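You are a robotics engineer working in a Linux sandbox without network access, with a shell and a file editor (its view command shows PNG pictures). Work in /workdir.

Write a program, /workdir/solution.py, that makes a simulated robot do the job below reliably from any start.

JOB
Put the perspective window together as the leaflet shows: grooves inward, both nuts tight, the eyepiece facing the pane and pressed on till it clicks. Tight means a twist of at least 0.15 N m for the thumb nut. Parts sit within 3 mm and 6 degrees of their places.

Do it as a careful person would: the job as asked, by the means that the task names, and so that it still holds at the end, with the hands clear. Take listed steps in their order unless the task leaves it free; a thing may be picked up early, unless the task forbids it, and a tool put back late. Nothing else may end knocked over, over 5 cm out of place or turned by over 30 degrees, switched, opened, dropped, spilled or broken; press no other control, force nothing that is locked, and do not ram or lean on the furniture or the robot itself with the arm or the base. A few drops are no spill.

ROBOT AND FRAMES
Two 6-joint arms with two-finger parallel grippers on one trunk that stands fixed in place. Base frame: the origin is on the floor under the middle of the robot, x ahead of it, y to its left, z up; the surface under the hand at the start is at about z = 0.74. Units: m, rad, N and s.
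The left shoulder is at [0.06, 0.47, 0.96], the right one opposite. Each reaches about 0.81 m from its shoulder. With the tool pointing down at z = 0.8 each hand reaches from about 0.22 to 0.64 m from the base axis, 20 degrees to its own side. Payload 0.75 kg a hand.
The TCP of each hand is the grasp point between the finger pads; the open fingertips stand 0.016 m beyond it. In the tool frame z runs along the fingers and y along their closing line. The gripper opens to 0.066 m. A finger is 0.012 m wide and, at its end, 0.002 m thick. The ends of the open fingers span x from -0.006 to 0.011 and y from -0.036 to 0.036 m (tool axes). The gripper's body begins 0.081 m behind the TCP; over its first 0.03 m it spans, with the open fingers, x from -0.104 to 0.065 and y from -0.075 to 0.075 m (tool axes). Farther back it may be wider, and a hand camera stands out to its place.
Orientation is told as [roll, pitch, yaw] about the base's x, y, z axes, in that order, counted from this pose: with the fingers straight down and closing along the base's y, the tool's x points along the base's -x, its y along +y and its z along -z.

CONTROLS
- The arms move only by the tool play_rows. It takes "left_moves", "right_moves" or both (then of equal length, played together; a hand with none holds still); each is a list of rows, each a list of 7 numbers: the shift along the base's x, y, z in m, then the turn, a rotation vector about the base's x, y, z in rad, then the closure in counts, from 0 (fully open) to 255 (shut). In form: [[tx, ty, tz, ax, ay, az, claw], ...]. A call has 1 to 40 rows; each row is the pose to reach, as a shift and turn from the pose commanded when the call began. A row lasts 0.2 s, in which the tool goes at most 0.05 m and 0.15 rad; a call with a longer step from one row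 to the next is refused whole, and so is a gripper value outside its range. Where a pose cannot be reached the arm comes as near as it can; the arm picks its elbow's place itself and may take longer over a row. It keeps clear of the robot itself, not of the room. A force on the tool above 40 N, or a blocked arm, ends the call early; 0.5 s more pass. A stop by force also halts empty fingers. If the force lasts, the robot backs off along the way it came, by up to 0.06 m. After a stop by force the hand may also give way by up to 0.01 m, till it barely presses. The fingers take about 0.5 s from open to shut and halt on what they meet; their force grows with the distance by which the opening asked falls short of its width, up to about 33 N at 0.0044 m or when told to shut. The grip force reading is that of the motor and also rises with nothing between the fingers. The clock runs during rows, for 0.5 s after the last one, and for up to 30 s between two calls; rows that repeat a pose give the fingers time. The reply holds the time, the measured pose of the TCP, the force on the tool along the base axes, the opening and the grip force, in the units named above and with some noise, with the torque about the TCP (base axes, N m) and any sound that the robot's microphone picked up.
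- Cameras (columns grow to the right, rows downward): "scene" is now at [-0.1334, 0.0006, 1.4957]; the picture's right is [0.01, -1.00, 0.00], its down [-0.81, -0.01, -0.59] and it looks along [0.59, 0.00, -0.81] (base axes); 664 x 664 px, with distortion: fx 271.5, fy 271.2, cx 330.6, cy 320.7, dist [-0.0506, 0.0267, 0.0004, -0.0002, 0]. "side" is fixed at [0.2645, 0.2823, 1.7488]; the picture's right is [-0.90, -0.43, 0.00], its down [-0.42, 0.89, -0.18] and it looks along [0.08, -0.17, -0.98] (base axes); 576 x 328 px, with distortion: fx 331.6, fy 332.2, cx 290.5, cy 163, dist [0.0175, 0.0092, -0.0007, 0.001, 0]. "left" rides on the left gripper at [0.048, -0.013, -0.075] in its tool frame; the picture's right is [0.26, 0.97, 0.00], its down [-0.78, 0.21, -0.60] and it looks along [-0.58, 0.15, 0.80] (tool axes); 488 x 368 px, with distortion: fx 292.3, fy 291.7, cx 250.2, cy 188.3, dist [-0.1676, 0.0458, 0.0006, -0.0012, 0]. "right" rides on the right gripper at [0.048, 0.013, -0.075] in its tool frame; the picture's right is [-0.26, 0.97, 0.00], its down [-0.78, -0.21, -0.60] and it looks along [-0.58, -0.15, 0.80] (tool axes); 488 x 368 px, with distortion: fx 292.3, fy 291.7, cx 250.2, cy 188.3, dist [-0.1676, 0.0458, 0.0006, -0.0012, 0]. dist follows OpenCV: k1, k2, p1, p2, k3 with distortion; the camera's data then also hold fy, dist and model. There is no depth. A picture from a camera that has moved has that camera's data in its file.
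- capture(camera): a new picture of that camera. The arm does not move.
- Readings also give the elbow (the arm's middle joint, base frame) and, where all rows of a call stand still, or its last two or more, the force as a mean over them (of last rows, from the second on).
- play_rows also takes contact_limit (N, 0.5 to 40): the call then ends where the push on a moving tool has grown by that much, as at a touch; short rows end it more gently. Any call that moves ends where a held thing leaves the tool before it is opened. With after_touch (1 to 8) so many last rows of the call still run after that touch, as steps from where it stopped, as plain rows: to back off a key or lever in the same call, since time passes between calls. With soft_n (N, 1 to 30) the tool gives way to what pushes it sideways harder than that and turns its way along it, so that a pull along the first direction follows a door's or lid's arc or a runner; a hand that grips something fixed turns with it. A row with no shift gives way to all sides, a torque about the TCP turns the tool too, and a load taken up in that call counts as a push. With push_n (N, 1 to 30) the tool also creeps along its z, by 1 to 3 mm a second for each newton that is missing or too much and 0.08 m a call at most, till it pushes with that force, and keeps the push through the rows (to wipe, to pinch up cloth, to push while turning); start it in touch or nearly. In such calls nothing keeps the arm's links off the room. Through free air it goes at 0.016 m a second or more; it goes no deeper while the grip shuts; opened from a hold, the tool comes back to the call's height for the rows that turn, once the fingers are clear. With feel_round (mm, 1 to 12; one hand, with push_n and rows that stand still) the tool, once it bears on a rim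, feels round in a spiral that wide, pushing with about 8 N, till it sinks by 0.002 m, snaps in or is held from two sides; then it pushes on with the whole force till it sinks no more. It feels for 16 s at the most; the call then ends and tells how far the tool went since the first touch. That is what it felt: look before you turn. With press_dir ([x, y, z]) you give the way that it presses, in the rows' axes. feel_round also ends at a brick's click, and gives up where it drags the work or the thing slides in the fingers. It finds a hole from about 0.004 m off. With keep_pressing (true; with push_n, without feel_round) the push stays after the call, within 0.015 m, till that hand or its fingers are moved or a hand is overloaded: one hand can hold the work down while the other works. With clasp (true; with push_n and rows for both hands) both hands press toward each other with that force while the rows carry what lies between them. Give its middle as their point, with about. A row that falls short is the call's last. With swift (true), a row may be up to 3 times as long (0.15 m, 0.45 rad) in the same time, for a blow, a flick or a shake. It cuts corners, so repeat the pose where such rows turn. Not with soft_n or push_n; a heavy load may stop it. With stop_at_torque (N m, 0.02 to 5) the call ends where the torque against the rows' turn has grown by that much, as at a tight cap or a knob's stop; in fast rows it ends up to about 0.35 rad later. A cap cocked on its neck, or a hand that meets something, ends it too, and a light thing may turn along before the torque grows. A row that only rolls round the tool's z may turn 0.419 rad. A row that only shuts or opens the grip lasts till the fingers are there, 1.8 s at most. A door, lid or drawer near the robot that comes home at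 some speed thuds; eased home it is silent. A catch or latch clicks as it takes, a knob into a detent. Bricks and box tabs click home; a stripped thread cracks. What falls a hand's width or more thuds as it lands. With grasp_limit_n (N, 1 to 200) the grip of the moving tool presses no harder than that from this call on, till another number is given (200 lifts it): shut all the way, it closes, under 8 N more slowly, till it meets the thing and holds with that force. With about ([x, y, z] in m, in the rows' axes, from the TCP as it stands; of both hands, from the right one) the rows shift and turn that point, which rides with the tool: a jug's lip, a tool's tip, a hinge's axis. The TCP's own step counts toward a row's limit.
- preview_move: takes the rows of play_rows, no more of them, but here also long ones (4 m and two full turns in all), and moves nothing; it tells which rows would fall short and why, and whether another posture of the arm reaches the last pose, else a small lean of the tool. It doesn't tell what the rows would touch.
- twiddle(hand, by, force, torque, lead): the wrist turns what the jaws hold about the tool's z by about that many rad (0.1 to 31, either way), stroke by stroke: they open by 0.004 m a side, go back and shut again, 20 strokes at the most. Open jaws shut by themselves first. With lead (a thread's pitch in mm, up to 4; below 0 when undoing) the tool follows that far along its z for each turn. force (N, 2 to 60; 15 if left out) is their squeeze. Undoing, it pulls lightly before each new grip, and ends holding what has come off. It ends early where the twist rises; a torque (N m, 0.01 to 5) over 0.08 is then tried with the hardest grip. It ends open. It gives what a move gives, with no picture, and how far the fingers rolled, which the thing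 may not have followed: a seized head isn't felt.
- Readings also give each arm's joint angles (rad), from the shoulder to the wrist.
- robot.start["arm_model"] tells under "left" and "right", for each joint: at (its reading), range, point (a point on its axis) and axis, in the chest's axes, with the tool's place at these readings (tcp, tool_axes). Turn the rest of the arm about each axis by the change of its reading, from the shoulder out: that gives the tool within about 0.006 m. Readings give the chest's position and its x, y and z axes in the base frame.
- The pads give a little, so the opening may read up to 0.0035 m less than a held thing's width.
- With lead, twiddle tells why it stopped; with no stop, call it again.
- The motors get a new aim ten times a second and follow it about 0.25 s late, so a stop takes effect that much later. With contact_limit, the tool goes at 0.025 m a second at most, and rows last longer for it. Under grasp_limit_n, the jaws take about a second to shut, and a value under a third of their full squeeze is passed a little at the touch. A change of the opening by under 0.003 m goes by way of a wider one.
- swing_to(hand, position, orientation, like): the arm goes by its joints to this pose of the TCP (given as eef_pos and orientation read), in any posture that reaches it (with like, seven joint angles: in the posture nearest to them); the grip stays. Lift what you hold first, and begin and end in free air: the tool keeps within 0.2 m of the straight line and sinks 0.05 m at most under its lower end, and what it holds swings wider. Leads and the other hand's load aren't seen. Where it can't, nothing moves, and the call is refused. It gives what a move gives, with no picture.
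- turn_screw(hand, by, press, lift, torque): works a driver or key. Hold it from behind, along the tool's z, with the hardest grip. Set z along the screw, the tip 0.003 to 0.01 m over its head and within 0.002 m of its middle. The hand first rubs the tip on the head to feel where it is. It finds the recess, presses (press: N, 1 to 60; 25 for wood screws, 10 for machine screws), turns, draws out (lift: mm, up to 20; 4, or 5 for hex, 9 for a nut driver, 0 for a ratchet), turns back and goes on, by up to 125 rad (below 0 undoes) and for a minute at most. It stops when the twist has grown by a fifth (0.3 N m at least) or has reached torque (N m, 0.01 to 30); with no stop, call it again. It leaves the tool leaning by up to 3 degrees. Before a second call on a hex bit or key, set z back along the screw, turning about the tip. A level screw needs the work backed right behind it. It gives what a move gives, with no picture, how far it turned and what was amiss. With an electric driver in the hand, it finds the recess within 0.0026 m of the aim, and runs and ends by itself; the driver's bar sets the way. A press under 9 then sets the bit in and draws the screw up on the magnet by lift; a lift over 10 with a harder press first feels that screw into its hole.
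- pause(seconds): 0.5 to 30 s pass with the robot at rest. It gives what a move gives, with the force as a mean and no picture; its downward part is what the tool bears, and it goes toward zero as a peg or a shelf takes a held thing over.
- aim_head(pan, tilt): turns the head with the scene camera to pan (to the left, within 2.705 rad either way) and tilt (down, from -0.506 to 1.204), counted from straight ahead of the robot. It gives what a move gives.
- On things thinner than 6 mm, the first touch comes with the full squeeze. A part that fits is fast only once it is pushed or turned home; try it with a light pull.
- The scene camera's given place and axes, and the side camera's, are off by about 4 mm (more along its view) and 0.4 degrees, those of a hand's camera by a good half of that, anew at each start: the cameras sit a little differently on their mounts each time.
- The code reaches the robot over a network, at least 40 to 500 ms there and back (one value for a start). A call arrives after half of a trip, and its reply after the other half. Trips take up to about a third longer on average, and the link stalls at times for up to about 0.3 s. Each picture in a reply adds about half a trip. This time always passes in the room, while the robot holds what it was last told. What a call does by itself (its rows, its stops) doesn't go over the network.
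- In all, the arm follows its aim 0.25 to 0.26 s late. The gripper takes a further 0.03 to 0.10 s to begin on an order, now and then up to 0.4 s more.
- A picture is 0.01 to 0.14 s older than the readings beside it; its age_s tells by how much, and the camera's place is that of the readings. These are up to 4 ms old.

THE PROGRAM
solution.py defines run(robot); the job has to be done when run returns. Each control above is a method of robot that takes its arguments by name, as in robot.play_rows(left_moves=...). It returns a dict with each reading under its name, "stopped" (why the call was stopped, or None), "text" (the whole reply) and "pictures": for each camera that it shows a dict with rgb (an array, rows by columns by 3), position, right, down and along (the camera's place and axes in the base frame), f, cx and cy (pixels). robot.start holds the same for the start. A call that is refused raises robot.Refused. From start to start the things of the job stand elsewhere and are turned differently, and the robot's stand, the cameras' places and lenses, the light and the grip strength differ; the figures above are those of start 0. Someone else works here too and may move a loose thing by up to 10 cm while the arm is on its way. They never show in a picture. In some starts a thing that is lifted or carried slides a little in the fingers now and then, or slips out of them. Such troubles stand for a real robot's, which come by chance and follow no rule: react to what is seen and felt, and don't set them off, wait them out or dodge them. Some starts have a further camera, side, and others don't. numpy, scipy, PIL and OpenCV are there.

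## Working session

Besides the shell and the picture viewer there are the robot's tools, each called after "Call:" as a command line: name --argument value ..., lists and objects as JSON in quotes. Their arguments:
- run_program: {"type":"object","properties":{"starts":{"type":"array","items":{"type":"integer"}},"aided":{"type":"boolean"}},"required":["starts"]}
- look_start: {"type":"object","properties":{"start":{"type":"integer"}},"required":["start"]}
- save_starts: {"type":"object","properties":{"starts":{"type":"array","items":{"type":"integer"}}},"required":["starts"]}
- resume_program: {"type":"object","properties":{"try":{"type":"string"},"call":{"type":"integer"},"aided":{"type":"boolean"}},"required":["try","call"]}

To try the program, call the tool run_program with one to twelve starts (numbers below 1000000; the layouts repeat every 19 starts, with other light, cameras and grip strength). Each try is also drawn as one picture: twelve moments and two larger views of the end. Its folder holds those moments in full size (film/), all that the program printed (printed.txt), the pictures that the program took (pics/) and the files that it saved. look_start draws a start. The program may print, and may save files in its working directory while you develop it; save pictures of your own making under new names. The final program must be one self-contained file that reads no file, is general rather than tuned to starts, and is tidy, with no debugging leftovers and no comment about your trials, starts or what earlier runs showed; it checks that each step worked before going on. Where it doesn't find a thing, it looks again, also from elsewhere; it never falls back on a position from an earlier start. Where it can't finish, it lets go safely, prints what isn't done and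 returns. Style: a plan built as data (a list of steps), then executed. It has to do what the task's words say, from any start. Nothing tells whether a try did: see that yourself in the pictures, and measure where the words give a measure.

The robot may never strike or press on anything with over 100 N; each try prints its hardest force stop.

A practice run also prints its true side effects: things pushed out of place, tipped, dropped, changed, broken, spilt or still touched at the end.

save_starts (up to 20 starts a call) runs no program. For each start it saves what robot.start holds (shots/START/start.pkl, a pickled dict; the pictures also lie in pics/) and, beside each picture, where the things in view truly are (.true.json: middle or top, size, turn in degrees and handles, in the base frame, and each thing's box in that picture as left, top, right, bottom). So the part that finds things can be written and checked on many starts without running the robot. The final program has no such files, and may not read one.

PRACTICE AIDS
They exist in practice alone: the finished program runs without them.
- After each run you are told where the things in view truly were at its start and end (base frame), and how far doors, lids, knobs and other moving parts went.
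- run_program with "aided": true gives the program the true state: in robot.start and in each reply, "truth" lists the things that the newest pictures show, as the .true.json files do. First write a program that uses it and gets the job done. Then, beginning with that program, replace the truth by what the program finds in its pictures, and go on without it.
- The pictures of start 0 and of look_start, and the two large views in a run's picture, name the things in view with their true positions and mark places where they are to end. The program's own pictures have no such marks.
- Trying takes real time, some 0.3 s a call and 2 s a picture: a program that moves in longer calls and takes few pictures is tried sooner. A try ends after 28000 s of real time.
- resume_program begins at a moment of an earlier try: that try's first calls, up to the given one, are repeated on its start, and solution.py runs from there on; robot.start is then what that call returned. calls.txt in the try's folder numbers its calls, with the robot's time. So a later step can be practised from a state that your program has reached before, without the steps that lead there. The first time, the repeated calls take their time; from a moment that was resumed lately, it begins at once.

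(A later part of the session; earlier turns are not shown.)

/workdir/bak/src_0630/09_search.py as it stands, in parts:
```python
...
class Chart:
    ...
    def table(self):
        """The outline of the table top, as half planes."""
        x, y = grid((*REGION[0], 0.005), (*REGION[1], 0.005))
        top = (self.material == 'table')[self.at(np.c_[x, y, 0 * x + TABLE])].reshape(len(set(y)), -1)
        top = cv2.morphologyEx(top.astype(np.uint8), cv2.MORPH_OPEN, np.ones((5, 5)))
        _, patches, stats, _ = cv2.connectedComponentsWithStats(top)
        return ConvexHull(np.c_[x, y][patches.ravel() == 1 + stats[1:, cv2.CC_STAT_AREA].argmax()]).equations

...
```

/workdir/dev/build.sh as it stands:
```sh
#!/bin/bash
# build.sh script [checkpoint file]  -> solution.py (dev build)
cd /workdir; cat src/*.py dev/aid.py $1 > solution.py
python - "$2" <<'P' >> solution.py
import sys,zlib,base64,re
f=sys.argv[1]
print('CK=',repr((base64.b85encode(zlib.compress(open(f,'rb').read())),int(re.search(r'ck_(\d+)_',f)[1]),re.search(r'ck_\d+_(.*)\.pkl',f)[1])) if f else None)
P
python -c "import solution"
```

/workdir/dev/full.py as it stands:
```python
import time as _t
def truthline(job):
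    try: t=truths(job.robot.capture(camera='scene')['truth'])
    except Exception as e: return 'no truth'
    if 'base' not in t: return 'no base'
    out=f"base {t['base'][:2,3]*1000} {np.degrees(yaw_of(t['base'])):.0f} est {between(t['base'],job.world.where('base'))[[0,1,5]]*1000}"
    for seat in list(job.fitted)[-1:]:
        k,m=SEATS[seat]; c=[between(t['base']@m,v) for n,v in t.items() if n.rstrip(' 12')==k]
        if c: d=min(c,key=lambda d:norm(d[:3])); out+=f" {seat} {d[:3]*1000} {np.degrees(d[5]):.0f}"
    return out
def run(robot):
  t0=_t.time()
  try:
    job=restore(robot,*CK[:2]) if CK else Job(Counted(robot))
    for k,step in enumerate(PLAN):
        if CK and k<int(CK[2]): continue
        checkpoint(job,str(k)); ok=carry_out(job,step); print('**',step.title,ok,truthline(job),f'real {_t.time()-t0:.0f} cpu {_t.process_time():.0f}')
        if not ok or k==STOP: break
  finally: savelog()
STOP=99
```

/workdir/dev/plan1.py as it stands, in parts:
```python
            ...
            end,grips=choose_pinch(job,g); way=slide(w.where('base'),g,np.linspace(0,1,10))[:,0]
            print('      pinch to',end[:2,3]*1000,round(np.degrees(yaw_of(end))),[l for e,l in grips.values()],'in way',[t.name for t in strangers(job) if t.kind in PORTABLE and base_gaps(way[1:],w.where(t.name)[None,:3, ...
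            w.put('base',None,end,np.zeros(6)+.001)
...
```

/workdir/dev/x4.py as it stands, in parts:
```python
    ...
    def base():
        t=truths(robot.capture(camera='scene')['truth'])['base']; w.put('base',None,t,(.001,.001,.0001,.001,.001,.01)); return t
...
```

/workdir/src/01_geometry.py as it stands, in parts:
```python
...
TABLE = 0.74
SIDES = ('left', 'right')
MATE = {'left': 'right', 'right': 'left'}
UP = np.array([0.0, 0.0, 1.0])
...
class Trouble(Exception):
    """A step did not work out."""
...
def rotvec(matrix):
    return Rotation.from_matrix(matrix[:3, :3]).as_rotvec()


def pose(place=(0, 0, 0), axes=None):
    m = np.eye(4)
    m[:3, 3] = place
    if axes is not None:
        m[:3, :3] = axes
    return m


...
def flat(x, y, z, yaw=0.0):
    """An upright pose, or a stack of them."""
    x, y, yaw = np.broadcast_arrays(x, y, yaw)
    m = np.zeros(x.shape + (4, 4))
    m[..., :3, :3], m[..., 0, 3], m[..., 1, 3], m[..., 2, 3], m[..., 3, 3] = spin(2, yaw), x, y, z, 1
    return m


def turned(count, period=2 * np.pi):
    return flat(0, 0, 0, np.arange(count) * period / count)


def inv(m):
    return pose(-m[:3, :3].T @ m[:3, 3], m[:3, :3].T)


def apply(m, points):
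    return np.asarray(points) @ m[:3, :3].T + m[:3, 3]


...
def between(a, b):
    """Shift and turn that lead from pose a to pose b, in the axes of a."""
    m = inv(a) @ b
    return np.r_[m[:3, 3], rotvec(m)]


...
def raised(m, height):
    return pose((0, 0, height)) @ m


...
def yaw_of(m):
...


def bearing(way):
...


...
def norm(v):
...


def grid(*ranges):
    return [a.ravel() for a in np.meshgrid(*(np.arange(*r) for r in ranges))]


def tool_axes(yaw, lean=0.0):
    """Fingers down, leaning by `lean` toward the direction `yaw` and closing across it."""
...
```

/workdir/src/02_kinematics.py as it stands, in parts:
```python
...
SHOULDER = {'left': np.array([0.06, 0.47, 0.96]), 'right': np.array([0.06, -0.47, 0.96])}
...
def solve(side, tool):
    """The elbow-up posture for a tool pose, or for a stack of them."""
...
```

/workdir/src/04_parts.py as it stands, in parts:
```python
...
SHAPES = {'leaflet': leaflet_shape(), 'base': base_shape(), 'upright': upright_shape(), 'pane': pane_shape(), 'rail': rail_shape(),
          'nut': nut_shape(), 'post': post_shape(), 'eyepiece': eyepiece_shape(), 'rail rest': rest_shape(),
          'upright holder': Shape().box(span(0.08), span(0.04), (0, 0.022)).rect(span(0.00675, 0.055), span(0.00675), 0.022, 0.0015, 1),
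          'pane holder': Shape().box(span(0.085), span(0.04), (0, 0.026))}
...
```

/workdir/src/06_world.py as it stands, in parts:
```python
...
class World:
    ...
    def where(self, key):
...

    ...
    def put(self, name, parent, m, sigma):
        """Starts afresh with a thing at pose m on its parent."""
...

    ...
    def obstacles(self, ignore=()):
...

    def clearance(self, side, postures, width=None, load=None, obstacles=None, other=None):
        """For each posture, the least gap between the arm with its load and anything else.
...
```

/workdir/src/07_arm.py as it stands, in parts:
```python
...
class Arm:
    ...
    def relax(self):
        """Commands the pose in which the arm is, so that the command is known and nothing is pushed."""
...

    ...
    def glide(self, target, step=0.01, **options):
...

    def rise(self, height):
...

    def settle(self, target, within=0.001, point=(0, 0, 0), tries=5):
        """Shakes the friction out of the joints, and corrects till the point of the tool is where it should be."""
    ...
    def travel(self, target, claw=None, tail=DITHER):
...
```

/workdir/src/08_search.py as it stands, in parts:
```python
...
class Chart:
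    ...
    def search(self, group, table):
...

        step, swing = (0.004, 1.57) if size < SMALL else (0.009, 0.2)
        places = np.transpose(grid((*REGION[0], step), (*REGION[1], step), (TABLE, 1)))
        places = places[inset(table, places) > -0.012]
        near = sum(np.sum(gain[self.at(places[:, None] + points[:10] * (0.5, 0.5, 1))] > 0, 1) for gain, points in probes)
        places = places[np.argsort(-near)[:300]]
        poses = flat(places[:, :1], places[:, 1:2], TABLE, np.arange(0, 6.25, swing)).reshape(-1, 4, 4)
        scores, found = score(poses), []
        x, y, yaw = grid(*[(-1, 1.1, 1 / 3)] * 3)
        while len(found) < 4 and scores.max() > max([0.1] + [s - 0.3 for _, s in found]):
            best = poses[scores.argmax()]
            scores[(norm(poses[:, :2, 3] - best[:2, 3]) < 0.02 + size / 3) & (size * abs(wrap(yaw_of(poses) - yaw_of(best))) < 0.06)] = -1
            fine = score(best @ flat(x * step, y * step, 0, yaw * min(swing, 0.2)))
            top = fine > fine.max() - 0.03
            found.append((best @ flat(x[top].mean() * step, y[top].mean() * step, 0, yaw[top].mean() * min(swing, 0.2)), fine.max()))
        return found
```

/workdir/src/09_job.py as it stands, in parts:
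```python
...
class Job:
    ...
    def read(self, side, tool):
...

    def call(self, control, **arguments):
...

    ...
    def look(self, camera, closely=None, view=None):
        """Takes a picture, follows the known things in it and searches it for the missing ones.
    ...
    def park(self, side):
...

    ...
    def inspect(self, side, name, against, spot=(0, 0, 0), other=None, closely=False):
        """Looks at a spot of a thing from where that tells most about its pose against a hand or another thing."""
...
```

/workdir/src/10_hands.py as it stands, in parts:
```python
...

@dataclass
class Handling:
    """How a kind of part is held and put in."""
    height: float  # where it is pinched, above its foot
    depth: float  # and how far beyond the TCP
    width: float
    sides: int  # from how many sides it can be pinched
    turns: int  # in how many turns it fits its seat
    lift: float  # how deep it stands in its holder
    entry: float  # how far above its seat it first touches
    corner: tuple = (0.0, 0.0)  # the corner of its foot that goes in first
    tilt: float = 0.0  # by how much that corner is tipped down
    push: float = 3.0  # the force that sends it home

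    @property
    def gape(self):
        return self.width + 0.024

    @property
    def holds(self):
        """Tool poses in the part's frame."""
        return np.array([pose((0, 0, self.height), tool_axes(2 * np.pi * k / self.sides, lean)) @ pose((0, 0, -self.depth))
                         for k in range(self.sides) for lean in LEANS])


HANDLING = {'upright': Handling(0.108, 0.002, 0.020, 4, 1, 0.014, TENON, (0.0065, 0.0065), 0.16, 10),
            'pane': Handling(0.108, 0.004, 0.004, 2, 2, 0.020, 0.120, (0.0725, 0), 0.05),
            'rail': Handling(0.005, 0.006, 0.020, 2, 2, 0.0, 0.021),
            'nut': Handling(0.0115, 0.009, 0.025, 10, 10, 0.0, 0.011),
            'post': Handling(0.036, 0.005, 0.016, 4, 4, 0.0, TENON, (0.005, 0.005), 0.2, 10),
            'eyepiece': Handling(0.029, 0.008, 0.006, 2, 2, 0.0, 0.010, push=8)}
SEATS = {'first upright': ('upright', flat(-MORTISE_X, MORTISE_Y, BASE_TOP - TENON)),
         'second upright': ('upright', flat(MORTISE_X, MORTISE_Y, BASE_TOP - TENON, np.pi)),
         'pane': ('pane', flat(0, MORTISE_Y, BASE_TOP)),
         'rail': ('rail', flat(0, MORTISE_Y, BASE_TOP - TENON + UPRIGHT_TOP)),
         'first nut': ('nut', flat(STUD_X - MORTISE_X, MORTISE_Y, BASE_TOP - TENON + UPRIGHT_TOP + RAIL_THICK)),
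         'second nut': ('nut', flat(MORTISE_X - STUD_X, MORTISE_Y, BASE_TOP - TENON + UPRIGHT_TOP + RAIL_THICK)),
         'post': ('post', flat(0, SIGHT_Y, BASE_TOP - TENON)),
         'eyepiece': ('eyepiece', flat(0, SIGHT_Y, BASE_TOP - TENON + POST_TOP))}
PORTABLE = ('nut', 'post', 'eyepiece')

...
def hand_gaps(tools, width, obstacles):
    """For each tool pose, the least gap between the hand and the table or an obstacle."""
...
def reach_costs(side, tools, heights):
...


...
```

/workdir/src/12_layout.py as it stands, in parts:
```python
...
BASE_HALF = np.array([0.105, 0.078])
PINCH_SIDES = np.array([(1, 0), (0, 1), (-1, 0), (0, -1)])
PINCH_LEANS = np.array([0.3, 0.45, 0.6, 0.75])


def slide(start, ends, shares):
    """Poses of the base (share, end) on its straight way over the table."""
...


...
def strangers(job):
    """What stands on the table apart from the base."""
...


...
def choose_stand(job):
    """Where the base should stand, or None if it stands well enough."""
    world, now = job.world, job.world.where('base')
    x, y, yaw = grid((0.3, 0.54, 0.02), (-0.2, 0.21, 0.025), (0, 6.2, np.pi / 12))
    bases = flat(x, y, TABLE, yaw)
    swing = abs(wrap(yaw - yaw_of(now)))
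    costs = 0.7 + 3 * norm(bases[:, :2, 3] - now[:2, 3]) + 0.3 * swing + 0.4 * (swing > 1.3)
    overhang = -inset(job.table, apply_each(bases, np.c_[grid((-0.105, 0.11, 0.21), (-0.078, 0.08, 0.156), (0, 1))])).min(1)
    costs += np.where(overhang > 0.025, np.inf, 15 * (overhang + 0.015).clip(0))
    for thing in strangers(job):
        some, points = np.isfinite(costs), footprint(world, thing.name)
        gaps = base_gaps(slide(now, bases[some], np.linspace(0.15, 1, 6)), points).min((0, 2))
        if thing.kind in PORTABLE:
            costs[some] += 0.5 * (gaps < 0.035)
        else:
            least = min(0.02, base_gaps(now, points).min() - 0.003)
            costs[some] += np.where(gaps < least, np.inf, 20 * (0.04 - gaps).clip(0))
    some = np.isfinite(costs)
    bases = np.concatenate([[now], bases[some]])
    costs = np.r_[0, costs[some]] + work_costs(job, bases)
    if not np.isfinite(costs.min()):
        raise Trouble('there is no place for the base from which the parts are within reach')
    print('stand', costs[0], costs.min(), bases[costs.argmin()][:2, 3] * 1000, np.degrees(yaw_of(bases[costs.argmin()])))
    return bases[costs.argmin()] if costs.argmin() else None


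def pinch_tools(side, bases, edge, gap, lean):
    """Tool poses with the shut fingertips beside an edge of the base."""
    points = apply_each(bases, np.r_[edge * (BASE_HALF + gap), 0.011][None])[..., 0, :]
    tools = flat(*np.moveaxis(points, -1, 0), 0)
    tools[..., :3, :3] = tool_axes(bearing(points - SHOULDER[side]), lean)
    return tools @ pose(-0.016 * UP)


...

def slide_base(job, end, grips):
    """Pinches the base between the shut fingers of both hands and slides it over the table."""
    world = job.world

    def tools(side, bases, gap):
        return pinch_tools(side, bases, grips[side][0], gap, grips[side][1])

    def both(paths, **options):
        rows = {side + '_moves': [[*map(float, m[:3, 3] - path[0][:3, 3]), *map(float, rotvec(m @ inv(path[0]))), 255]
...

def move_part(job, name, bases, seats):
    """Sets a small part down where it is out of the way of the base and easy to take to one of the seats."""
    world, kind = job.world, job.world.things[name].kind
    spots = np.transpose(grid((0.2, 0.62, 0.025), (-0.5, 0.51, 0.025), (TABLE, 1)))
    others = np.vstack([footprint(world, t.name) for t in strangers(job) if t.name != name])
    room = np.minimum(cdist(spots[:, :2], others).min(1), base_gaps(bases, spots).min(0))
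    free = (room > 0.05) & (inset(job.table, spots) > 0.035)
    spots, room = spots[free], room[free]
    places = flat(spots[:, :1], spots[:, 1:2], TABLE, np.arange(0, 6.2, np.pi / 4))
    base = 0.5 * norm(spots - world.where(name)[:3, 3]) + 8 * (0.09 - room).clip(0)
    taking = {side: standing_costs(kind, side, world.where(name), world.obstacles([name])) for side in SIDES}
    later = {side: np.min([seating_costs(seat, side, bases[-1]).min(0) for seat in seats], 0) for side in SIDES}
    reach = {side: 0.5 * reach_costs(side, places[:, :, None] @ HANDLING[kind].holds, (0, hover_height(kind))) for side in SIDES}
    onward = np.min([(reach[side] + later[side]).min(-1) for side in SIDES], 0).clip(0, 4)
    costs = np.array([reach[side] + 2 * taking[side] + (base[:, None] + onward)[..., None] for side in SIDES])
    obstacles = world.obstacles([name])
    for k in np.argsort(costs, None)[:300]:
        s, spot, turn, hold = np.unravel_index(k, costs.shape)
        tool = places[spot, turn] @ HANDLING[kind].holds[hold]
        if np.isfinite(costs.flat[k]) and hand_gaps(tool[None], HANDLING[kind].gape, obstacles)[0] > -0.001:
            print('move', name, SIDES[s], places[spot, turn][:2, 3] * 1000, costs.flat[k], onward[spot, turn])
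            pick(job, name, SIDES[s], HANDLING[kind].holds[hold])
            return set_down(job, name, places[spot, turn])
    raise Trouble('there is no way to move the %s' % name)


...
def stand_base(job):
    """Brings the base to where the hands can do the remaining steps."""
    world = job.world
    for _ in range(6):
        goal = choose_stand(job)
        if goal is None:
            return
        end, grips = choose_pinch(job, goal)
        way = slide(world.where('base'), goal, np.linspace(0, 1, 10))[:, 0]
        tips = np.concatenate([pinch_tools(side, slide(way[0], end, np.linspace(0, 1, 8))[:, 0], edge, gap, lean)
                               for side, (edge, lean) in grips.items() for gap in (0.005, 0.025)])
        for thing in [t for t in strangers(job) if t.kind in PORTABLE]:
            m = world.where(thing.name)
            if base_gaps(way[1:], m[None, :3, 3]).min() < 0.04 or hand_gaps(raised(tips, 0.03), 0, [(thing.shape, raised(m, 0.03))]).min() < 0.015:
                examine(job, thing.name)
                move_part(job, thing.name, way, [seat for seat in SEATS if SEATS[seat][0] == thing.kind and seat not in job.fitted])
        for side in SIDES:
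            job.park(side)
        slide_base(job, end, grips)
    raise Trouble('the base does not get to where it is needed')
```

```bash
cd /workdir && python - <<'E'
import re,glob
for p in glob.glob('src/*.py'):
    s=open(p).read()
    s=s.replace("    return [a.ravel() for a in np.meshgrid(*(np.arange(*r) for r in ranges))]","    return np.stack(np.meshgrid(*(np.arange(*r) for r in ranges)), -1).reshape(-1, len(ranges))")
    s=re.sub(r"np\.transpose\((grid\(.*\(TABLE, 1\)\))\)",r"\1",s)
    s=s.replace("grid(*[(-1, 1.1, 1 / 3)] * 3)","grid(*[(-1, 1.1, 1 / 3)] * 3).T").replace("(0, 6.2, np.pi / 12))","(0, 6.2, np.pi / 12)).T")
    s=s.replace("np.c_[grid((-0.105, 0.11, 0.21), (-0.078, 0.08, 0.156), (0, 1))]","grid((-1, 2, 2), (-1, 2, 2), (0, 1)) * [*BASE_HALF, 0]")
    open(p,'w').write(s)
E
dev/build.sh dev/full.py; (python dev/plan1.py 0 1 2 3 4 5 6 7 8 9 > /tmp/a.txt 2>&1 & python dev/plan1.py 10 11 12 13 14 15 16 17 18 > /tmp/b.txt 2>&1; wait; cat /tmp/a.txt /tmp/b.txt | sed -E 's/([0-9]\.[0-9]{1})[0-9]+/\1/g; s/ +/ /g' | tr '\n' ' ' | sed -E 's/ ([0-9]+ from)/\n\1/g')
```

```text
0 from [512. 25.] 81 stand inf 3.6 [440. 100.] 90.0  pinch to [440. 100.] 90 [np.float64(0.3), np.float64(0.3)] in way ['post'] 8s stand 2.0 2.0 [440. 100.] 90.0
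1 from [484. -31.] 68 stand inf 2.4 [420. -0.] 105.0  pinch to [420. -0.] 105 [np.float64(0.3), np.float64(0.3)] in way [] 7s stand 1.3 1.3 [420. -0.] 105.0
2 from [525. -36.] -21 stand inf 3.8 [440. -0.] 45.0  pinch to [440. -0.] 45 [np.float64(0.4), np.float64(0.3)] in way [] 6s stand 1.6 1.6 [440. -0.] 45.0
3 from [444. 99.] -83 stand inf 4.1 [380. 25.] -90.0  pinch to [380. 25.] -90 [np.float64(0.3), np.float64(0.3)] in way [] 5s stand 2.5 2.5 [380. 25.] -90.0
4 from [521. -43.] 123 stand inf 4.1 [420. -50.] 59.9  pinch to [420. -50.] 60 [np.float64(0.3), np.float64(0.3)] in way ['post', 'eyepiece'] 6s stand 1.1 1.1 [420. -50.] 60.0
5 from [459. 129.] -16 stand inf 2.8 [380. 50.] 29.9  pinch to [380. 50.] 30 [np.float64(0.3), np.float64(0.4)] in way ['nut 1'] 10s stand 1.0 1.0 [380. 50.] 29.9
6 from [400. -13.] 96 stand 1.7 1.7 [400. -13.] 96.0
7 from [447. 43.] 48 stand 1.7 1.7 [447. 43.] 48.0
8 from [488. 1.] -170 stand inf 3.5 [380. -0.] 149.9  pinch to [380. -0.] 150 [np.float64(0.3), np.float64(0.3)] in way ['post'] 7s stand 1.8 1.8 [380. -0.] 150.0
9 from [489. -27.] -79 stand inf 3.4 [400. -0.] 29.9  pinch to [462.3 -18.9] -46 [np.float64(0.3), np.float64(0.3)] in way [] 5s stand inf 3.2 [420. -0.] 29.9  pinch to [420. -0.] 30 [np.float64(0.3), np.float64(0.3)] in way [] 11s stand 1.5 1.5 [420. -0.] 29.9
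10 from [499. -76.] -89 stand inf 4.7 [420. -50.] 59.9 TROUBLE the hands cannot get at the base to move it
11 from [446. -16.] -179 stand inf 2.9 [340. -0.] 180.0  pinch to [340. -0.] -180 [np.float64(0.3), np.float64(0.3)] in way [] 8s stand 1.5 1.5 [340. -0.] -179.9
12 from [526. -10.] -179 stand inf 3.6 [320. 25.] 180.0  pinch to [320. 25.] -180 [np.float64(0.3), np.float64(0.3)] in way ['nut 1'] 8s stand 1.7 1.7 [320. 25.] -179.9
13 from [515. -78.] -90 stand inf 2.9 [380. -0.] -90.0 TROUBLE the hands cannot get at the base to move it
14 from [466. -87.] 68 stand inf 2.4 [380. -25.] 29.9  pinch to [388.6 -31.2] 34 [np.float64(0.4), np.float64(0.3)] in way ['eyepiece'] 10s stand 1.0 1.0 [388.6 -31.2] 33.8
15 from [485. -69.] 36 stand inf 1.9 [400. -0.] 45.0  pinch to [400. -0.] 45 [np.float64(0.3), np.float64(0.3)] in way [] 9s stand 0.9 0.9 [400. -0.] 45.0
16 from [466. 118.] -97 stand inf 3.3 [380. 25.] -105.0  pinch to [380. 25.] -105 [np.float64(0.3), np.float64(0.3)] in way ['post', 'eyepiece'] 7s stand 1.5 1.5 [380. 25.] -105.0
17 from [ 491. -102.] -78 stand inf 2.9 [320. -0.] -90.0  pinch to [320. -0.] -90 [np.float64(0.3), np.float64(0.3)] in way ['nut 1', 'eyepiece'] 6s stand 1.0 1.0 [320. -0.] -90.0
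18 from [523. -36.] 79 stand inf 2.6 [420. 25.] 59.9  pinch to [420. 25.] 60 [np.float64(0.3), np.float64(0.3)] in way ['eyepiece'] 6s stand 1.4 1.4 [420. 25.] 60.0 
```

```bash
cd /workdir && python - <<'E'
p='src/12_layout.py'; s=open(p).read()
s=s.replace('''PINCH_SIDES = np.array([(1, 0), (0, 1), (-1, 0), (0, -1)])
PINCH_LEANS = np.array([0.3, 0.45, 0.6, 0.75])
''','')
a=s.index('def pinch_tools'); b=s.index('def slide_base')
s=s[:a]+'''@dataclass
class Pinch:
    """How the shut fingers of one hand bear on an edge of the base."""
    side: str
    line: np.ndarray  # a frame on the base, whose y axis runs out through both fingertips
    reach: float  # where on that axis the edge is
    swivel: float
    lean: float

    def tools(self, bases, gap):
        tools = bases @ self.line @ pose((0, self.reach + np.sign(self.reach) * gap, 0.011))
        tools[..., :3, :3] = tool_axes(bearing(tools[..., :3, 3] - SHOULDER[self.side]) + self.swivel, self.lean)
        return tools @ pose(-0.016 * UP)


def choose_pinch(job, goal):
    """How two hands can slide the base toward a goal: the pose reached and the two pinches."""
    world, now, options = job.world, job.world.where('base'), []
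    others = world.obstacles(['base'] + [t.name for t in strangers(job) if t.kind in PORTABLE])

    def cost(pinch, way):
        tools = pinch.tools(way, 0.01)
        gap = hand_gaps(raised(tools, 0.01), 0, [(shape, raised(m, 0.01)) for shape, m in others]).min()
        if gap < 0.003 or hand_gaps(raised(tools[:1], 0.01), 0, [(SHAPES['base'], raised(now, 0.01))]) < -0.003:
            return np.inf
        return reach_costs(pinch.side, tools, (0, 0.05)).max() + abs(pinch.lean - 0.35) + 0.3 * abs(pinch.swivel) + 40 * max(0.01 - gap, 0)

    for share, k, offset in itertools.product((1, 0.8, 0.6, 0.45, 0.3), range(4), (0, 0.7, -0.7)):
        way, line = slide(now, goal, np.linspace(0, share, 5))[:, 0], turned(4)[k] @ pose((offset * BASE_HALF[k % 2], 0, 0))
        slant = 1 - (way @ line)[:, 1, 1].min()
        total = 3 * (1 - share) + slant + 0.4 * abs(offset)
        if slant < 0.7 and total < min([option[0] for option in options], default=np.inf):
            pinches = [min((Pinch(side, line, sign * BASE_HALF[1 - k % 2], swivel, lean) for swivel in (0, 0.6, -0.6)
                            for lean in (0.15, 0.35, 0.55, 0.75)), key=lambda pinch: cost(pinch, way))
                       for side, sign in zip(SIDES, (1, -1))]
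            left, right = (solve(pinch.side, pinch.tools(way[::2], 0)) for pinch in pinches)
            if all(world.clearance('left', a, 0, obstacles=(), other=[b]) > -0.005 for a, b in zip(left, right)):
                options.append((total + sum(cost(pinch, way) for pinch in pinches), way[-1], pinches))
    if not np.isfinite(min([option[0] for option in options], default=np.inf)):
        raise Trouble('the hands cannot get at the base to move it')
    return min(options, key=lambda option: option[0])[1:]


'''+s[b:]
a=s.index('def slide_base'); b=s.index('def move_part')
s=s[:a]+'''def slide_base(job, end, pinches):
    """Pinches the base between the shut fingers of both hands and slides it over the table."""
    world, line = job.world, pinches[0].line

    def both(bases, gaps, **options):
        paths = {p.side: [p.tools(m, gap) for m, gap in zip(bases, gaps)] for p in pinches}
        rows = {side + '_moves': [[*map(float, m[:3, 3] - path[0][:3, 3]), *map(float, rotvec(m @ inv(path[0]))), 255]
                                  for m in path[1:]] for side, path in paths.items()}
        return job.call('play_rows', **rows, **options)

    def felt():
        left, right = (apply(job.arms[side].tool, 0.016 * UP) for side in SIDES)
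        return flat(*(left + right)[:2] / 2, TABLE, bearing(left - right) - np.pi / 2) @ inv(line)

    for p in pinches:
        job.arms[p.side].travel(raised(p.tools(world.where('base'), 0.012), 0.05), 255)
        job.look(p.side)
    now = world.where('base')
    for p in pinches:
        job.arms[p.side].glide(raised(p.tools(now, 0.01), 0.003))
        job.arms[p.side].settle(p.tools(now, 0.01), 0.003, tries=2)
    both([now] * 4, (0.01, 0.007, 0.004, 0.004))
    both([now] * 7, [0] * 7, clasp=True, push_n=5)
    for _ in range(3):
        miss = between(felt(), end)
        print('   felt', felt()[:2, 3] * 1000, round(np.degrees(yaw_of(felt()))), miss[[0, 1, 5]] * 1000, np.array([apply(a.tool, 0.016 * UP)[2] for a in job.arms.values()]) * 1000)
        far = norm(miss[:2]) + 0.1 * abs(miss[5])
        if far < 0.008:
            break
        way = slide(felt(), end, np.r_[np.linspace(0, 1, min(int(far / 0.01) + 3, 37)), 1, 1])[:, 0]
        if both(way, [0] * len(way), clasp=True, push_n=5)['stopped']:
            break
    now = felt()
    both([now] * 5, (0, 0.008, 0.016, 0.024, 0.024))
    world.put('base', None, now, (0.007, 0.007, 0.0002, 0.002, 0.002, 0.06))
    for arm in job.arms.values():
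        arm.relax()
        arm.rise(0.05)
    for side in SIDES:
        job.park(MATE[side])
        job.inspect(side, 'base', side)


'''+s[b:]
s=s.replace('''        tips = np.concatenate([pinch_tools(side, slide(way[0], end, np.linspace(0, 1, 8))[:, 0], edge, gap, lean)
                               for side, (edge, lean) in grips.items() for gap in (0.005, 0.025)])
''','''        tips = np.concatenate([p.tools(slide(way[0], end, np.linspace(0, 1, 8))[:, 0], gap) for p in pinches for gap in (0, 0.02)])
''').replace("end, grips = choose_pinch","end, pinches = choose_pinch").replace("slide_base(job, end, grips)","slide_base(job, end, pinches)")
open(p,'w').write(s)
E
sed -i 's/\[l for e,l in grips.values()\]/[(p.swivel,p.lean) for p in grips],grips[0].line[:2,3]*1000/' dev/plan1.py
dev/build.sh dev/full.py; (python dev/plan1.py 0 2 9 10  > /tmp/a.txt 2>&1 & python dev/plan1.py 13 14 16 4 > /tmp/b.txt 2>&1; wait; cat /tmp/a.txt /tmp/b.txt | sed -E 's/([0-9]\.[0-9]{2})[0-9]+/\1/g; s/ +/ /g' | tr '\n' ' ' | sed -E 's/ ([0-9]+ from)/\n\1/g')
```

```text
0 from [512. 25.] 81 stand inf 3.64 [440. 100.] 90.0  pinch to [440. 100.] 90 [(0, 0.15), (0.6, 0.35)] [0. 0.] in way ['post'] 41s stand 2.08 2.08 [440. 100.] 90.0
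2 from [525. -36.] -21 stand inf 3.89 [440. -0.] 45.0  pinch to [440. -0.] 45 [(0, 0.35), (0, 0.15)] [-73.5 0. ] in way [] 18s stand 1.64 1.64 [440. -0.] 45.00
9 from [489. -27.] -79 stand inf 3.41 [400. -0.] 29.99  pinch to [448.9 -14.9] -30 [(0, 0.35), (0, 0.35)] [0. 0.] in way [] 13s stand inf 3.12 [400. -0.] 29.99  pinch to [400. -0.] 30 [(-0.6, 0.75), (0, 0.35)] [73.5 0. ] in way [] 23s stand 1.08 1.08 [400. -0.] 29.99
10 from [499. -76.] -89 stand inf 4.74 [420. -50.] 59.99  pinch to [475.3 -68.2] -44 [(0, 0.35), (-0.6, 0.35)] [0. 0.] in way ['post', 'eyepiece'] 22s stand inf 4.08 [400. -50.] 59.99  pinch to [400. -50.] 60 [(-0.6, 0.75), (0, 0.15)] [0. 0.] in way ['post'] 32s stand 1.44 1.44 [400. -50.] 60.00
13 from [515. -78.] -90 stand inf 2.92 [380. -0.] -90.00  pinch to [380. -0.] -90 [(0, 0.15), (-0.6, 0.15)] [ -0. -54.6] in way [] 41s stand 1.59 1.59 [380. -0.] -90.0
14 from [466. -87.] 68 stand inf 2.43 [380. -25.] 29.99  pinch to [380. -25.] 30 [(0, 0.35), (0, 0.15)] [0. 0.] in way ['eyepiece'] 27s stand 0.70 0.70 [380. -25.] 30.00
16 from [466. 118.] -97 stand inf 3.30 [380. 25.] -105.00  pinch to [380. 25.] -105 [(0, 0.15), (0.6, 0.35)] [0. 0.] in way ['post', 'eyepiece'] 14s stand 1.53 1.53 [380. 25.] -105.00
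4 from [521. -43.] 123 stand inf 4.15 [420. -50.] 59.99  pinch to [420. -50.] 60 [(0, 0.35), (0.6, 0.35)] [0. 0.] in way ['post', 'eyepiece'] 8s stand 1.13 1.13 [420. -50.] 60.00 
```

```bash
cd /workdir && wc -l src/*.py dev/*.py && cat dev/build.sh
```

```text
   128 src/01_geometry.py
    68 src/02_kinematics.py
   126 src/03_shape.py
   110 src/04_parts.py
   132 src/05_view.py
   210 src/06_world.py
   170 src/07_arm.py
   116 src/08_search.py
   204 src/09_job.py
   155 src/10_hands.py
   139 src/11_fitting.py
   215 src/12_layout.py
   121 src/13_plan.py
    68 dev/aid.py
    29 dev/base0.py
    16 dev/cal1.py
    16 dev/cal2.py
    27 dev/cal3.py
    17 dev/cal4.py
    17 dev/cal5.py
    12 dev/calls.py
    11 dev/cam.py
    14 dev/det0.py
    31 dev/det1.py
    12 dev/det2.py
    17 dev/det3.py
    34 dev/det4.py
    12 dev/det5.py
    20 dev/full.py
    12 dev/id1.py
    13 dev/id2.py
     9 dev/id3.py
    72 dev/k0.py
    43 dev/kin.py
    14 dev/mont.py
     0 dev/null.py
    41 dev/off.py
    43 dev/plan0.py
    21 dev/plan1.py
    12 dev/plot.py
     5 dev/refit.py
    23 dev/see.py
   122 dev/vis0.py
    42 dev/x1.py
    13 dev/x10.py
    17 dev/x11.py
    20 dev/x12.py
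    18 dev/x13.py
    19 dev/x14.py
    11 dev/x15.py
    19 dev/x2.py
    22 dev/x3.py
    37 dev/x4.py
    30 dev/x5.py
    12 dev/x6.py
    14 dev/x7.py
    31 dev/x8.py
    22 dev/x9.py
  3004 total
#!/bin/bash
# build.sh script [checkpoint file]  -> solution.py (dev build)
cd /workdir; cat src/*.py dev/aid.py $1 > solution.py
python - "$2" <<'P' >> solution.py
import sys,zlib,base64,re
f=sys.argv[1]
print('CK=',repr((base64.b85encode(zlib.compress(open(f,'rb').read())),int(re.search(r'ck_(\d+)_',f)[1]),re.search(r'ck_\d+_(.*)\.pkl',f)[1])) if f else None)
P
python -c "import solution"
```

```bash
cd /workdir && cat src/01_geometry.py src/02_kinematics.py src/03_shape.py
```

```text
"""Puts the perspective window together.

Every picture is matched against edge models of the parts. One Kalman filter holds the
poses of the parts together with each arm's joint offsets and camera mount, so the hands
are steered by where they truly are and not by where they are read.
"""
import itertools
from dataclasses import dataclass

import cv2
import numpy as np
from scipy.spatial import ConvexHull
from scipy.spatial.distance import cdist
from scipy.spatial.transform import Rotation

TABLE = 0.74
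SIDES = ('left', 'right')
MATE = {'left': 'right', 'right': 'left'}
UP = np.array([0.0, 0.0, 1.0])
FINGERS_DOWN = np.diag([-1.0, 1.0, -1.0])


class Trouble(Exception):
    """A step did not work out."""


# ---------------------------------------------------------------- poses

def rot(vector):
    return cv2.Rodrigues(np.array(vector, float))[0]


def rotvec(matrix):
    return Rotation.from_matrix(matrix[:3, :3]).as_rotvec()


def pose(place=(0, 0, 0), axes=None):
    m = np.eye(4)
    m[:3, 3] = place
    if axes is not None:
        m[:3, :3] = axes
    return m


def spin(axis, angle):
    i, j = (axis + 1) % 3, (axis + 2) % 3
    m = np.zeros(np.shape(angle) + (3, 3))
    m[..., axis, axis] = 1
    m[..., i, i] = m[..., j, j] = np.cos(angle)
    m[..., j, i] = np.sin(angle)
    m[..., i, j] = -np.sin(angle)
    return m


def flat(x, y, z, yaw=0.0):
    """An upright pose, or a stack of them."""
    x, y, yaw = np.broadcast_arrays(x, y, yaw)
    m = np.zeros(x.shape + (4, 4))
    m[..., :3, :3], m[..., 0, 3], m[..., 1, 3], m[..., 2, 3], m[..., 3, 3] = spin(2, yaw), x, y, z, 1
    return m


def turned(count, period=2 * np.pi):
    return flat(0, 0, 0, np.arange(count) * period / count)


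def inv(m):
    return pose(-m[:3, :3].T @ m[:3, 3], m[:3, :3].T)


def apply(m, points):
    return np.asarray(points) @ m[:3, :3].T + m[:3, 3]


def apply_each(poses, points):
    return points @ poses[..., :3, :3].swapaxes(-1, -2) + poses[..., None, :3, 3]


def nudge(six):
    return pose(six[:3], rot(six[3:]))


def between(a, b):
    """Shift and turn that lead from pose a to pose b, in the axes of a."""
    m = inv(a) @ b
    return np.r_[m[:3, 3], rotvec(m)]


def blend(a, b, share):
    return a @ nudge(between(a, b) * share)


def raised(m, height):
    return pose((0, 0, height)) @ m


def adjoint(m):
    axes, out = m[:3, :3], np.zeros((6, 6))
    out[:3, :3] = out[3:, 3:] = axes
    out[:3, 3:] = np.cross(m[:3, 3], axes.T).T
    return out


def yaw_of(m):
    return np.arctan2(m[..., 1, 0], m[..., 0, 0])


def bearing(way):
    return np.arctan2(way[..., 1], way[..., 0])


def wrap(angle, period=2 * np.pi):
    return (angle + period / 2) % period - period / 2


def norm(v):
    return np.linalg.norm(v, axis=-1)


def grid(*ranges):
    return np.stack(np.meshgrid(*(np.arange(*r) for r in ranges)), -1).reshape(-1, len(ranges))


def tool_axes(yaw, lean=0.0):
    """Fingers down, leaning by `lean` toward the direction `yaw` and closing across it."""
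    return spin(2, yaw) @ spin(1, -lean) @ FINGERS_DOWN


# ---------------------------------------------------------------- the arms' build

UPPER_ARM, FOREARM, HAND = 0.30585, 0.3000, 0.19975
CRANK = 0.1985
SHOULDER = {'left': np.array([0.06, 0.47, 0.96]), 'right': np.array([0.06, -0.47, 0.96])}
LENS = {'left': (0.048, -0.013, -0.075), 'right': (0.048, 0.013, -0.075)}
JOINT_LOW = np.array([-2.2, -1.5, 0.42, -2.6, 0.25, -2.95])
JOINT_HIGH = np.array([2.2, 1.15, 2.85, 2.6, 2.12, 2.95])
FLANGE = np.array([[0.0, 0, 1], [0, 1, 0], [-1, 0, 0]])
OPEN = 0.066


def chain(side, q):
    """Elbow, wrist, tool pose and the six joint axes; q may be a stack of postures."""
    q = np.asarray(q)
    waist = spin(2, q[..., 0])
    upper = waist @ spin(1, q[..., 1] + CRANK - np.pi / 2)
    fore = upper @ spin(1, q[..., 2] - CRANK)
    rolled = fore @ spin(0, q[..., 3])
    bent = rolled @ spin(1, q[..., 4])
    elbow = SHOULDER[side] + upper[..., 0] * UPPER_ARM
    wrist = elbow + fore[..., 0] * FOREARM
    tool = np.zeros(q.shape[:-1] + (4, 4))
    tool[..., :3, :3] = bent @ spin(0, q[..., 5]) @ FLANGE
    tool[..., :3, 3] = wrist + bent[..., 0] * HAND
    tool[..., 3, 3] = 1
    axes = (waist[..., 2], waist[..., 1], waist[..., 1], fore[..., 0], rolled[..., 1], bent[..., 0])
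    return elbow, wrist, tool, axes


def forward(side, q):
    return chain(side, q)[2]


def joint_twists(side, q):
    elbow, wrist, _, axes = chain(side, q)
    points = (SHOULDER[side], SHOULDER[side], elbow, wrist, wrist, wrist)
    return np.vstack([np.cross(points, axes).T, np.transpose(axes)])


def solve(side, tool):
    """The elbow-up posture for a tool pose, or for a stack of them."""
    w = tool[..., :3, 3] - tool[..., :3, 2] * HAND - SHOULDER[side]
    cos = (np.sum(w * w, -1) - UPPER_ARM ** 2 - FOREARM ** 2) / (2 * UPPER_ARM * FOREARM)
    bend = np.arccos(np.clip(cos, -1, 1))
    waist = np.arctan2(w[..., 1], w[..., 0])
    rise = (np.arctan2(w[..., 2], norm(w[..., :2]))
            + np.arctan2(FOREARM * np.sin(bend), UPPER_ARM + FOREARM * np.cos(bend)))
    m = spin(1, rise - bend) @ spin(2, -waist) @ tool[..., :3, :3]
    roll = np.arctan2(m[..., 1, 2], -m[..., 2, 2])
    pitch = np.arccos(np.clip(m[..., 0, 2], -1, 1))
    m = spin(1, -pitch) @ spin(0, -roll) @ m
    return np.stack([waist, np.pi / 2 - rise - CRANK, bend + CRANK, roll, pitch,
                     np.arctan2(m[..., 2, 1], m[..., 1, 1])], -1)


def slack(q):
    """How far a posture is from the nearest joint limit; negative when out of reach."""
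    return np.minimum(q - JOINT_LOW, JOINT_HIGH - q).min(-1)


def strain(q):
    """A cost that grows as a posture nears its limits, and is infinite beyond them."""
    gaps = np.minimum(q - JOINT_LOW, JOINT_HIGH - q)
    cost = np.sum((1 - gaps / [0.3, 0.3, 0.5, 0.3, 0.35, 0.3]).clip(0) ** 2, -1) + 0.1 * q[..., 3] ** 2 + 0.02 * q[..., 5] ** 2
    return np.where(gaps.min(-1) > 0, cost, np.inf)


# ---------------------------------------------------------------- shapes

class Shape:
    """A thing in its own frame: points on its edges, and the convex solids that it is made of.

    An edge point is a row of place, direction and the way to its darker side (zero if unknown).
    """

    def __init__(self, step=0.003):
        self.step, self.marks = step, np.zeros((0, 9))
        self.solids, self.rods, self.bars, self.boxes = [], [], [], []

    def mark(self, points, tangents, darker=0.0):
        self.marks = np.vstack([self.marks, np.hstack(np.broadcast_arrays(points, tangents, darker))])
        return self

    def line(self, a, b, step=None, darker=0.0):
        a, b = np.array(a, float), np.array(b, float)
        count = max(3, int(norm(b - a) / (step or self.step)))
        return self.mark(np.linspace(a, b, count + 2)[1:-1], (b - a) / norm(b - a), darker)

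    def loop(self, corners, step=None, dark=0):
        """Corners counter-clockwise from above; dark is 1 if the inside is darker, -1 if lighter."""
        for a, b in zip(np.roll(corners, 1, 0), corners):
            self.line(a, b, step, dark * np.cross(UP, b - a) / norm(b - a))
        return self

    def rect(self, x, y, z, step=None, dark=0):
        return self.loop([(x[0], y[0], z), (x[1], y[0], z), (x[1], y[1], z), (x[0], y[1], z)], step, dark)

    def block(self, x, y, z):
        low, high = np.transpose([x, y, z])
        self.solids.append((np.vstack([np.eye(3), -np.eye(3)]), np.r_[high, -low]))
        self.boxes.append((low, high))
        return self

    def box(self, x, y, z, step=None):
        self.rect(x, y, z[0], step).rect(x, y, z[1], step)
        for a in x:
            for b in y:
                self.line((a, b, z[0]), (a, b, z[1]), step)
        return self.block(x, y, z)

    def ring(self, centre, radius, axis=2, count=20, dark=0):
        spokes = self.spokes(axis, count)
        return self.mark(centre + radius * spokes, np.cross(np.eye(3)[axis], spokes), -dark * spokes)

    def bar(self, a, b, half):
        """A thin dark bar from a to b, of which only the outline shows."""
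        self.bars.append((np.array(a, float), np.array(b, float), np.array(half)))
        return self

    @staticmethod
    def spokes(axis, count):
        angle = (np.arange(count) + 0.5) * 2 * np.pi / count
        return np.roll(np.c_[np.cos(angle), np.sin(angle), 0 * angle], axis + 1, 1)

    def rod(self, foot, radius, length, axis=2, count=20, rims=(0, 1)):
        foot, along = np.array(foot, float), np.eye(3)[axis]
        for end in rims:
            self.ring(foot + along * length * end, radius, axis, count)
        planes = np.vstack([self.spokes(axis, 16), along, -along])
        self.solids.append((planes, planes @ foot + np.r_[np.full(16, radius * 0.985), length, 0]))
        self.boxes.append((foot - radius * (1 - along), foot + radius * (1 - along) + along * length))
        self.rods.append((foot, along, radius, length))
        return self

    def hull(self, corners):
        planes = np.unique(ConvexHull(corners).equations.round(7), axis=0)
        self.solids.append((planes[:, :3], -planes[:, 3]))
        return self

    def edges(self, eye):
        """All edge points, with the outlines of rods and bars as seen from eye. A grid seen edge-on has none."""
        seen = Shape(0.0015)
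        if self.bars and abs(eye[1]) < 0.33 * norm(eye - self.marks[:, :3].mean(0)):
            return seen.marks
        for foot, along, radius, length in self.rods:
            out = eye - foot - along * ((eye - foot) @ along)
            far = norm(out)
            if far > 1.5 * radius:
                across = np.cross(along, out / far) * np.sqrt(1 - (radius / far) ** 2)
                for sign in (1, -1):
                    start = foot + radius * (out * radius / far ** 2 + sign * across)
                    seen.line(start, start + along * length)
        for a, b, half in self.bars:
            across = np.cross(b - a, eye - a)
            for side in (across / norm(across), -across / norm(across)):
                seen.line(a + np.sign(side) * half, b + np.sign(side) * half, 0.0035, -side)
        return np.vstack([self.marks, seen.marks])

    def hides(self, points, eye, grow=-0.0002):
        hidden = np.zeros(len(points), bool)
        for planes, limits in self.solids:
            rate = (eye - points) @ planes.T
            rate[abs(rate) < 1e-12] = 1e-12
            share = (limits + grow - points @ planes.T) / rate
            hidden |= np.where(rate < 0, share, 0).max(1).clip(0) < np.where(rate > 0, share, 1).min(1).clip(None, 1)
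        return hidden

    def distance(self, points):
        """Distance from points to the boxes round the solids; negative inside."""
        low, high = np.transpose(self.boxes, (1, 0, 2))
        over = np.maximum(low - points[..., None, :], points[..., None, :] - high)
        return (norm(over.clip(0)) + over.max(-1).clip(None, 0)).min(-1)

    def core(self, count):
        """Points spread through the solids."""
        rng = np.random.default_rng(0)
        points = np.vstack([rng.uniform(low, high, (int(np.prod(np.sort(high - low)[1:]) * 2e6) + 1, 3)) for low, high in self.boxes])
        if self.solids:
            points = points[np.any([(points @ planes.T < limits).all(1) for planes, limits in self.solids], 0)]
        return rng.permutation(points)[:count]

    def skin(self, step=0.012):
        """Points along the edges of the boxes round the solids."""
        wire = Shape(step)
        for low, high in self.boxes:
            wire.box(*zip(low, high)).mark(np.array(list(itertools.product(*zip(low, high)))), 0.0)
        return wire.marks[:, :3]


def span(half, middle=0.0):
    return middle - half, middle + half
```

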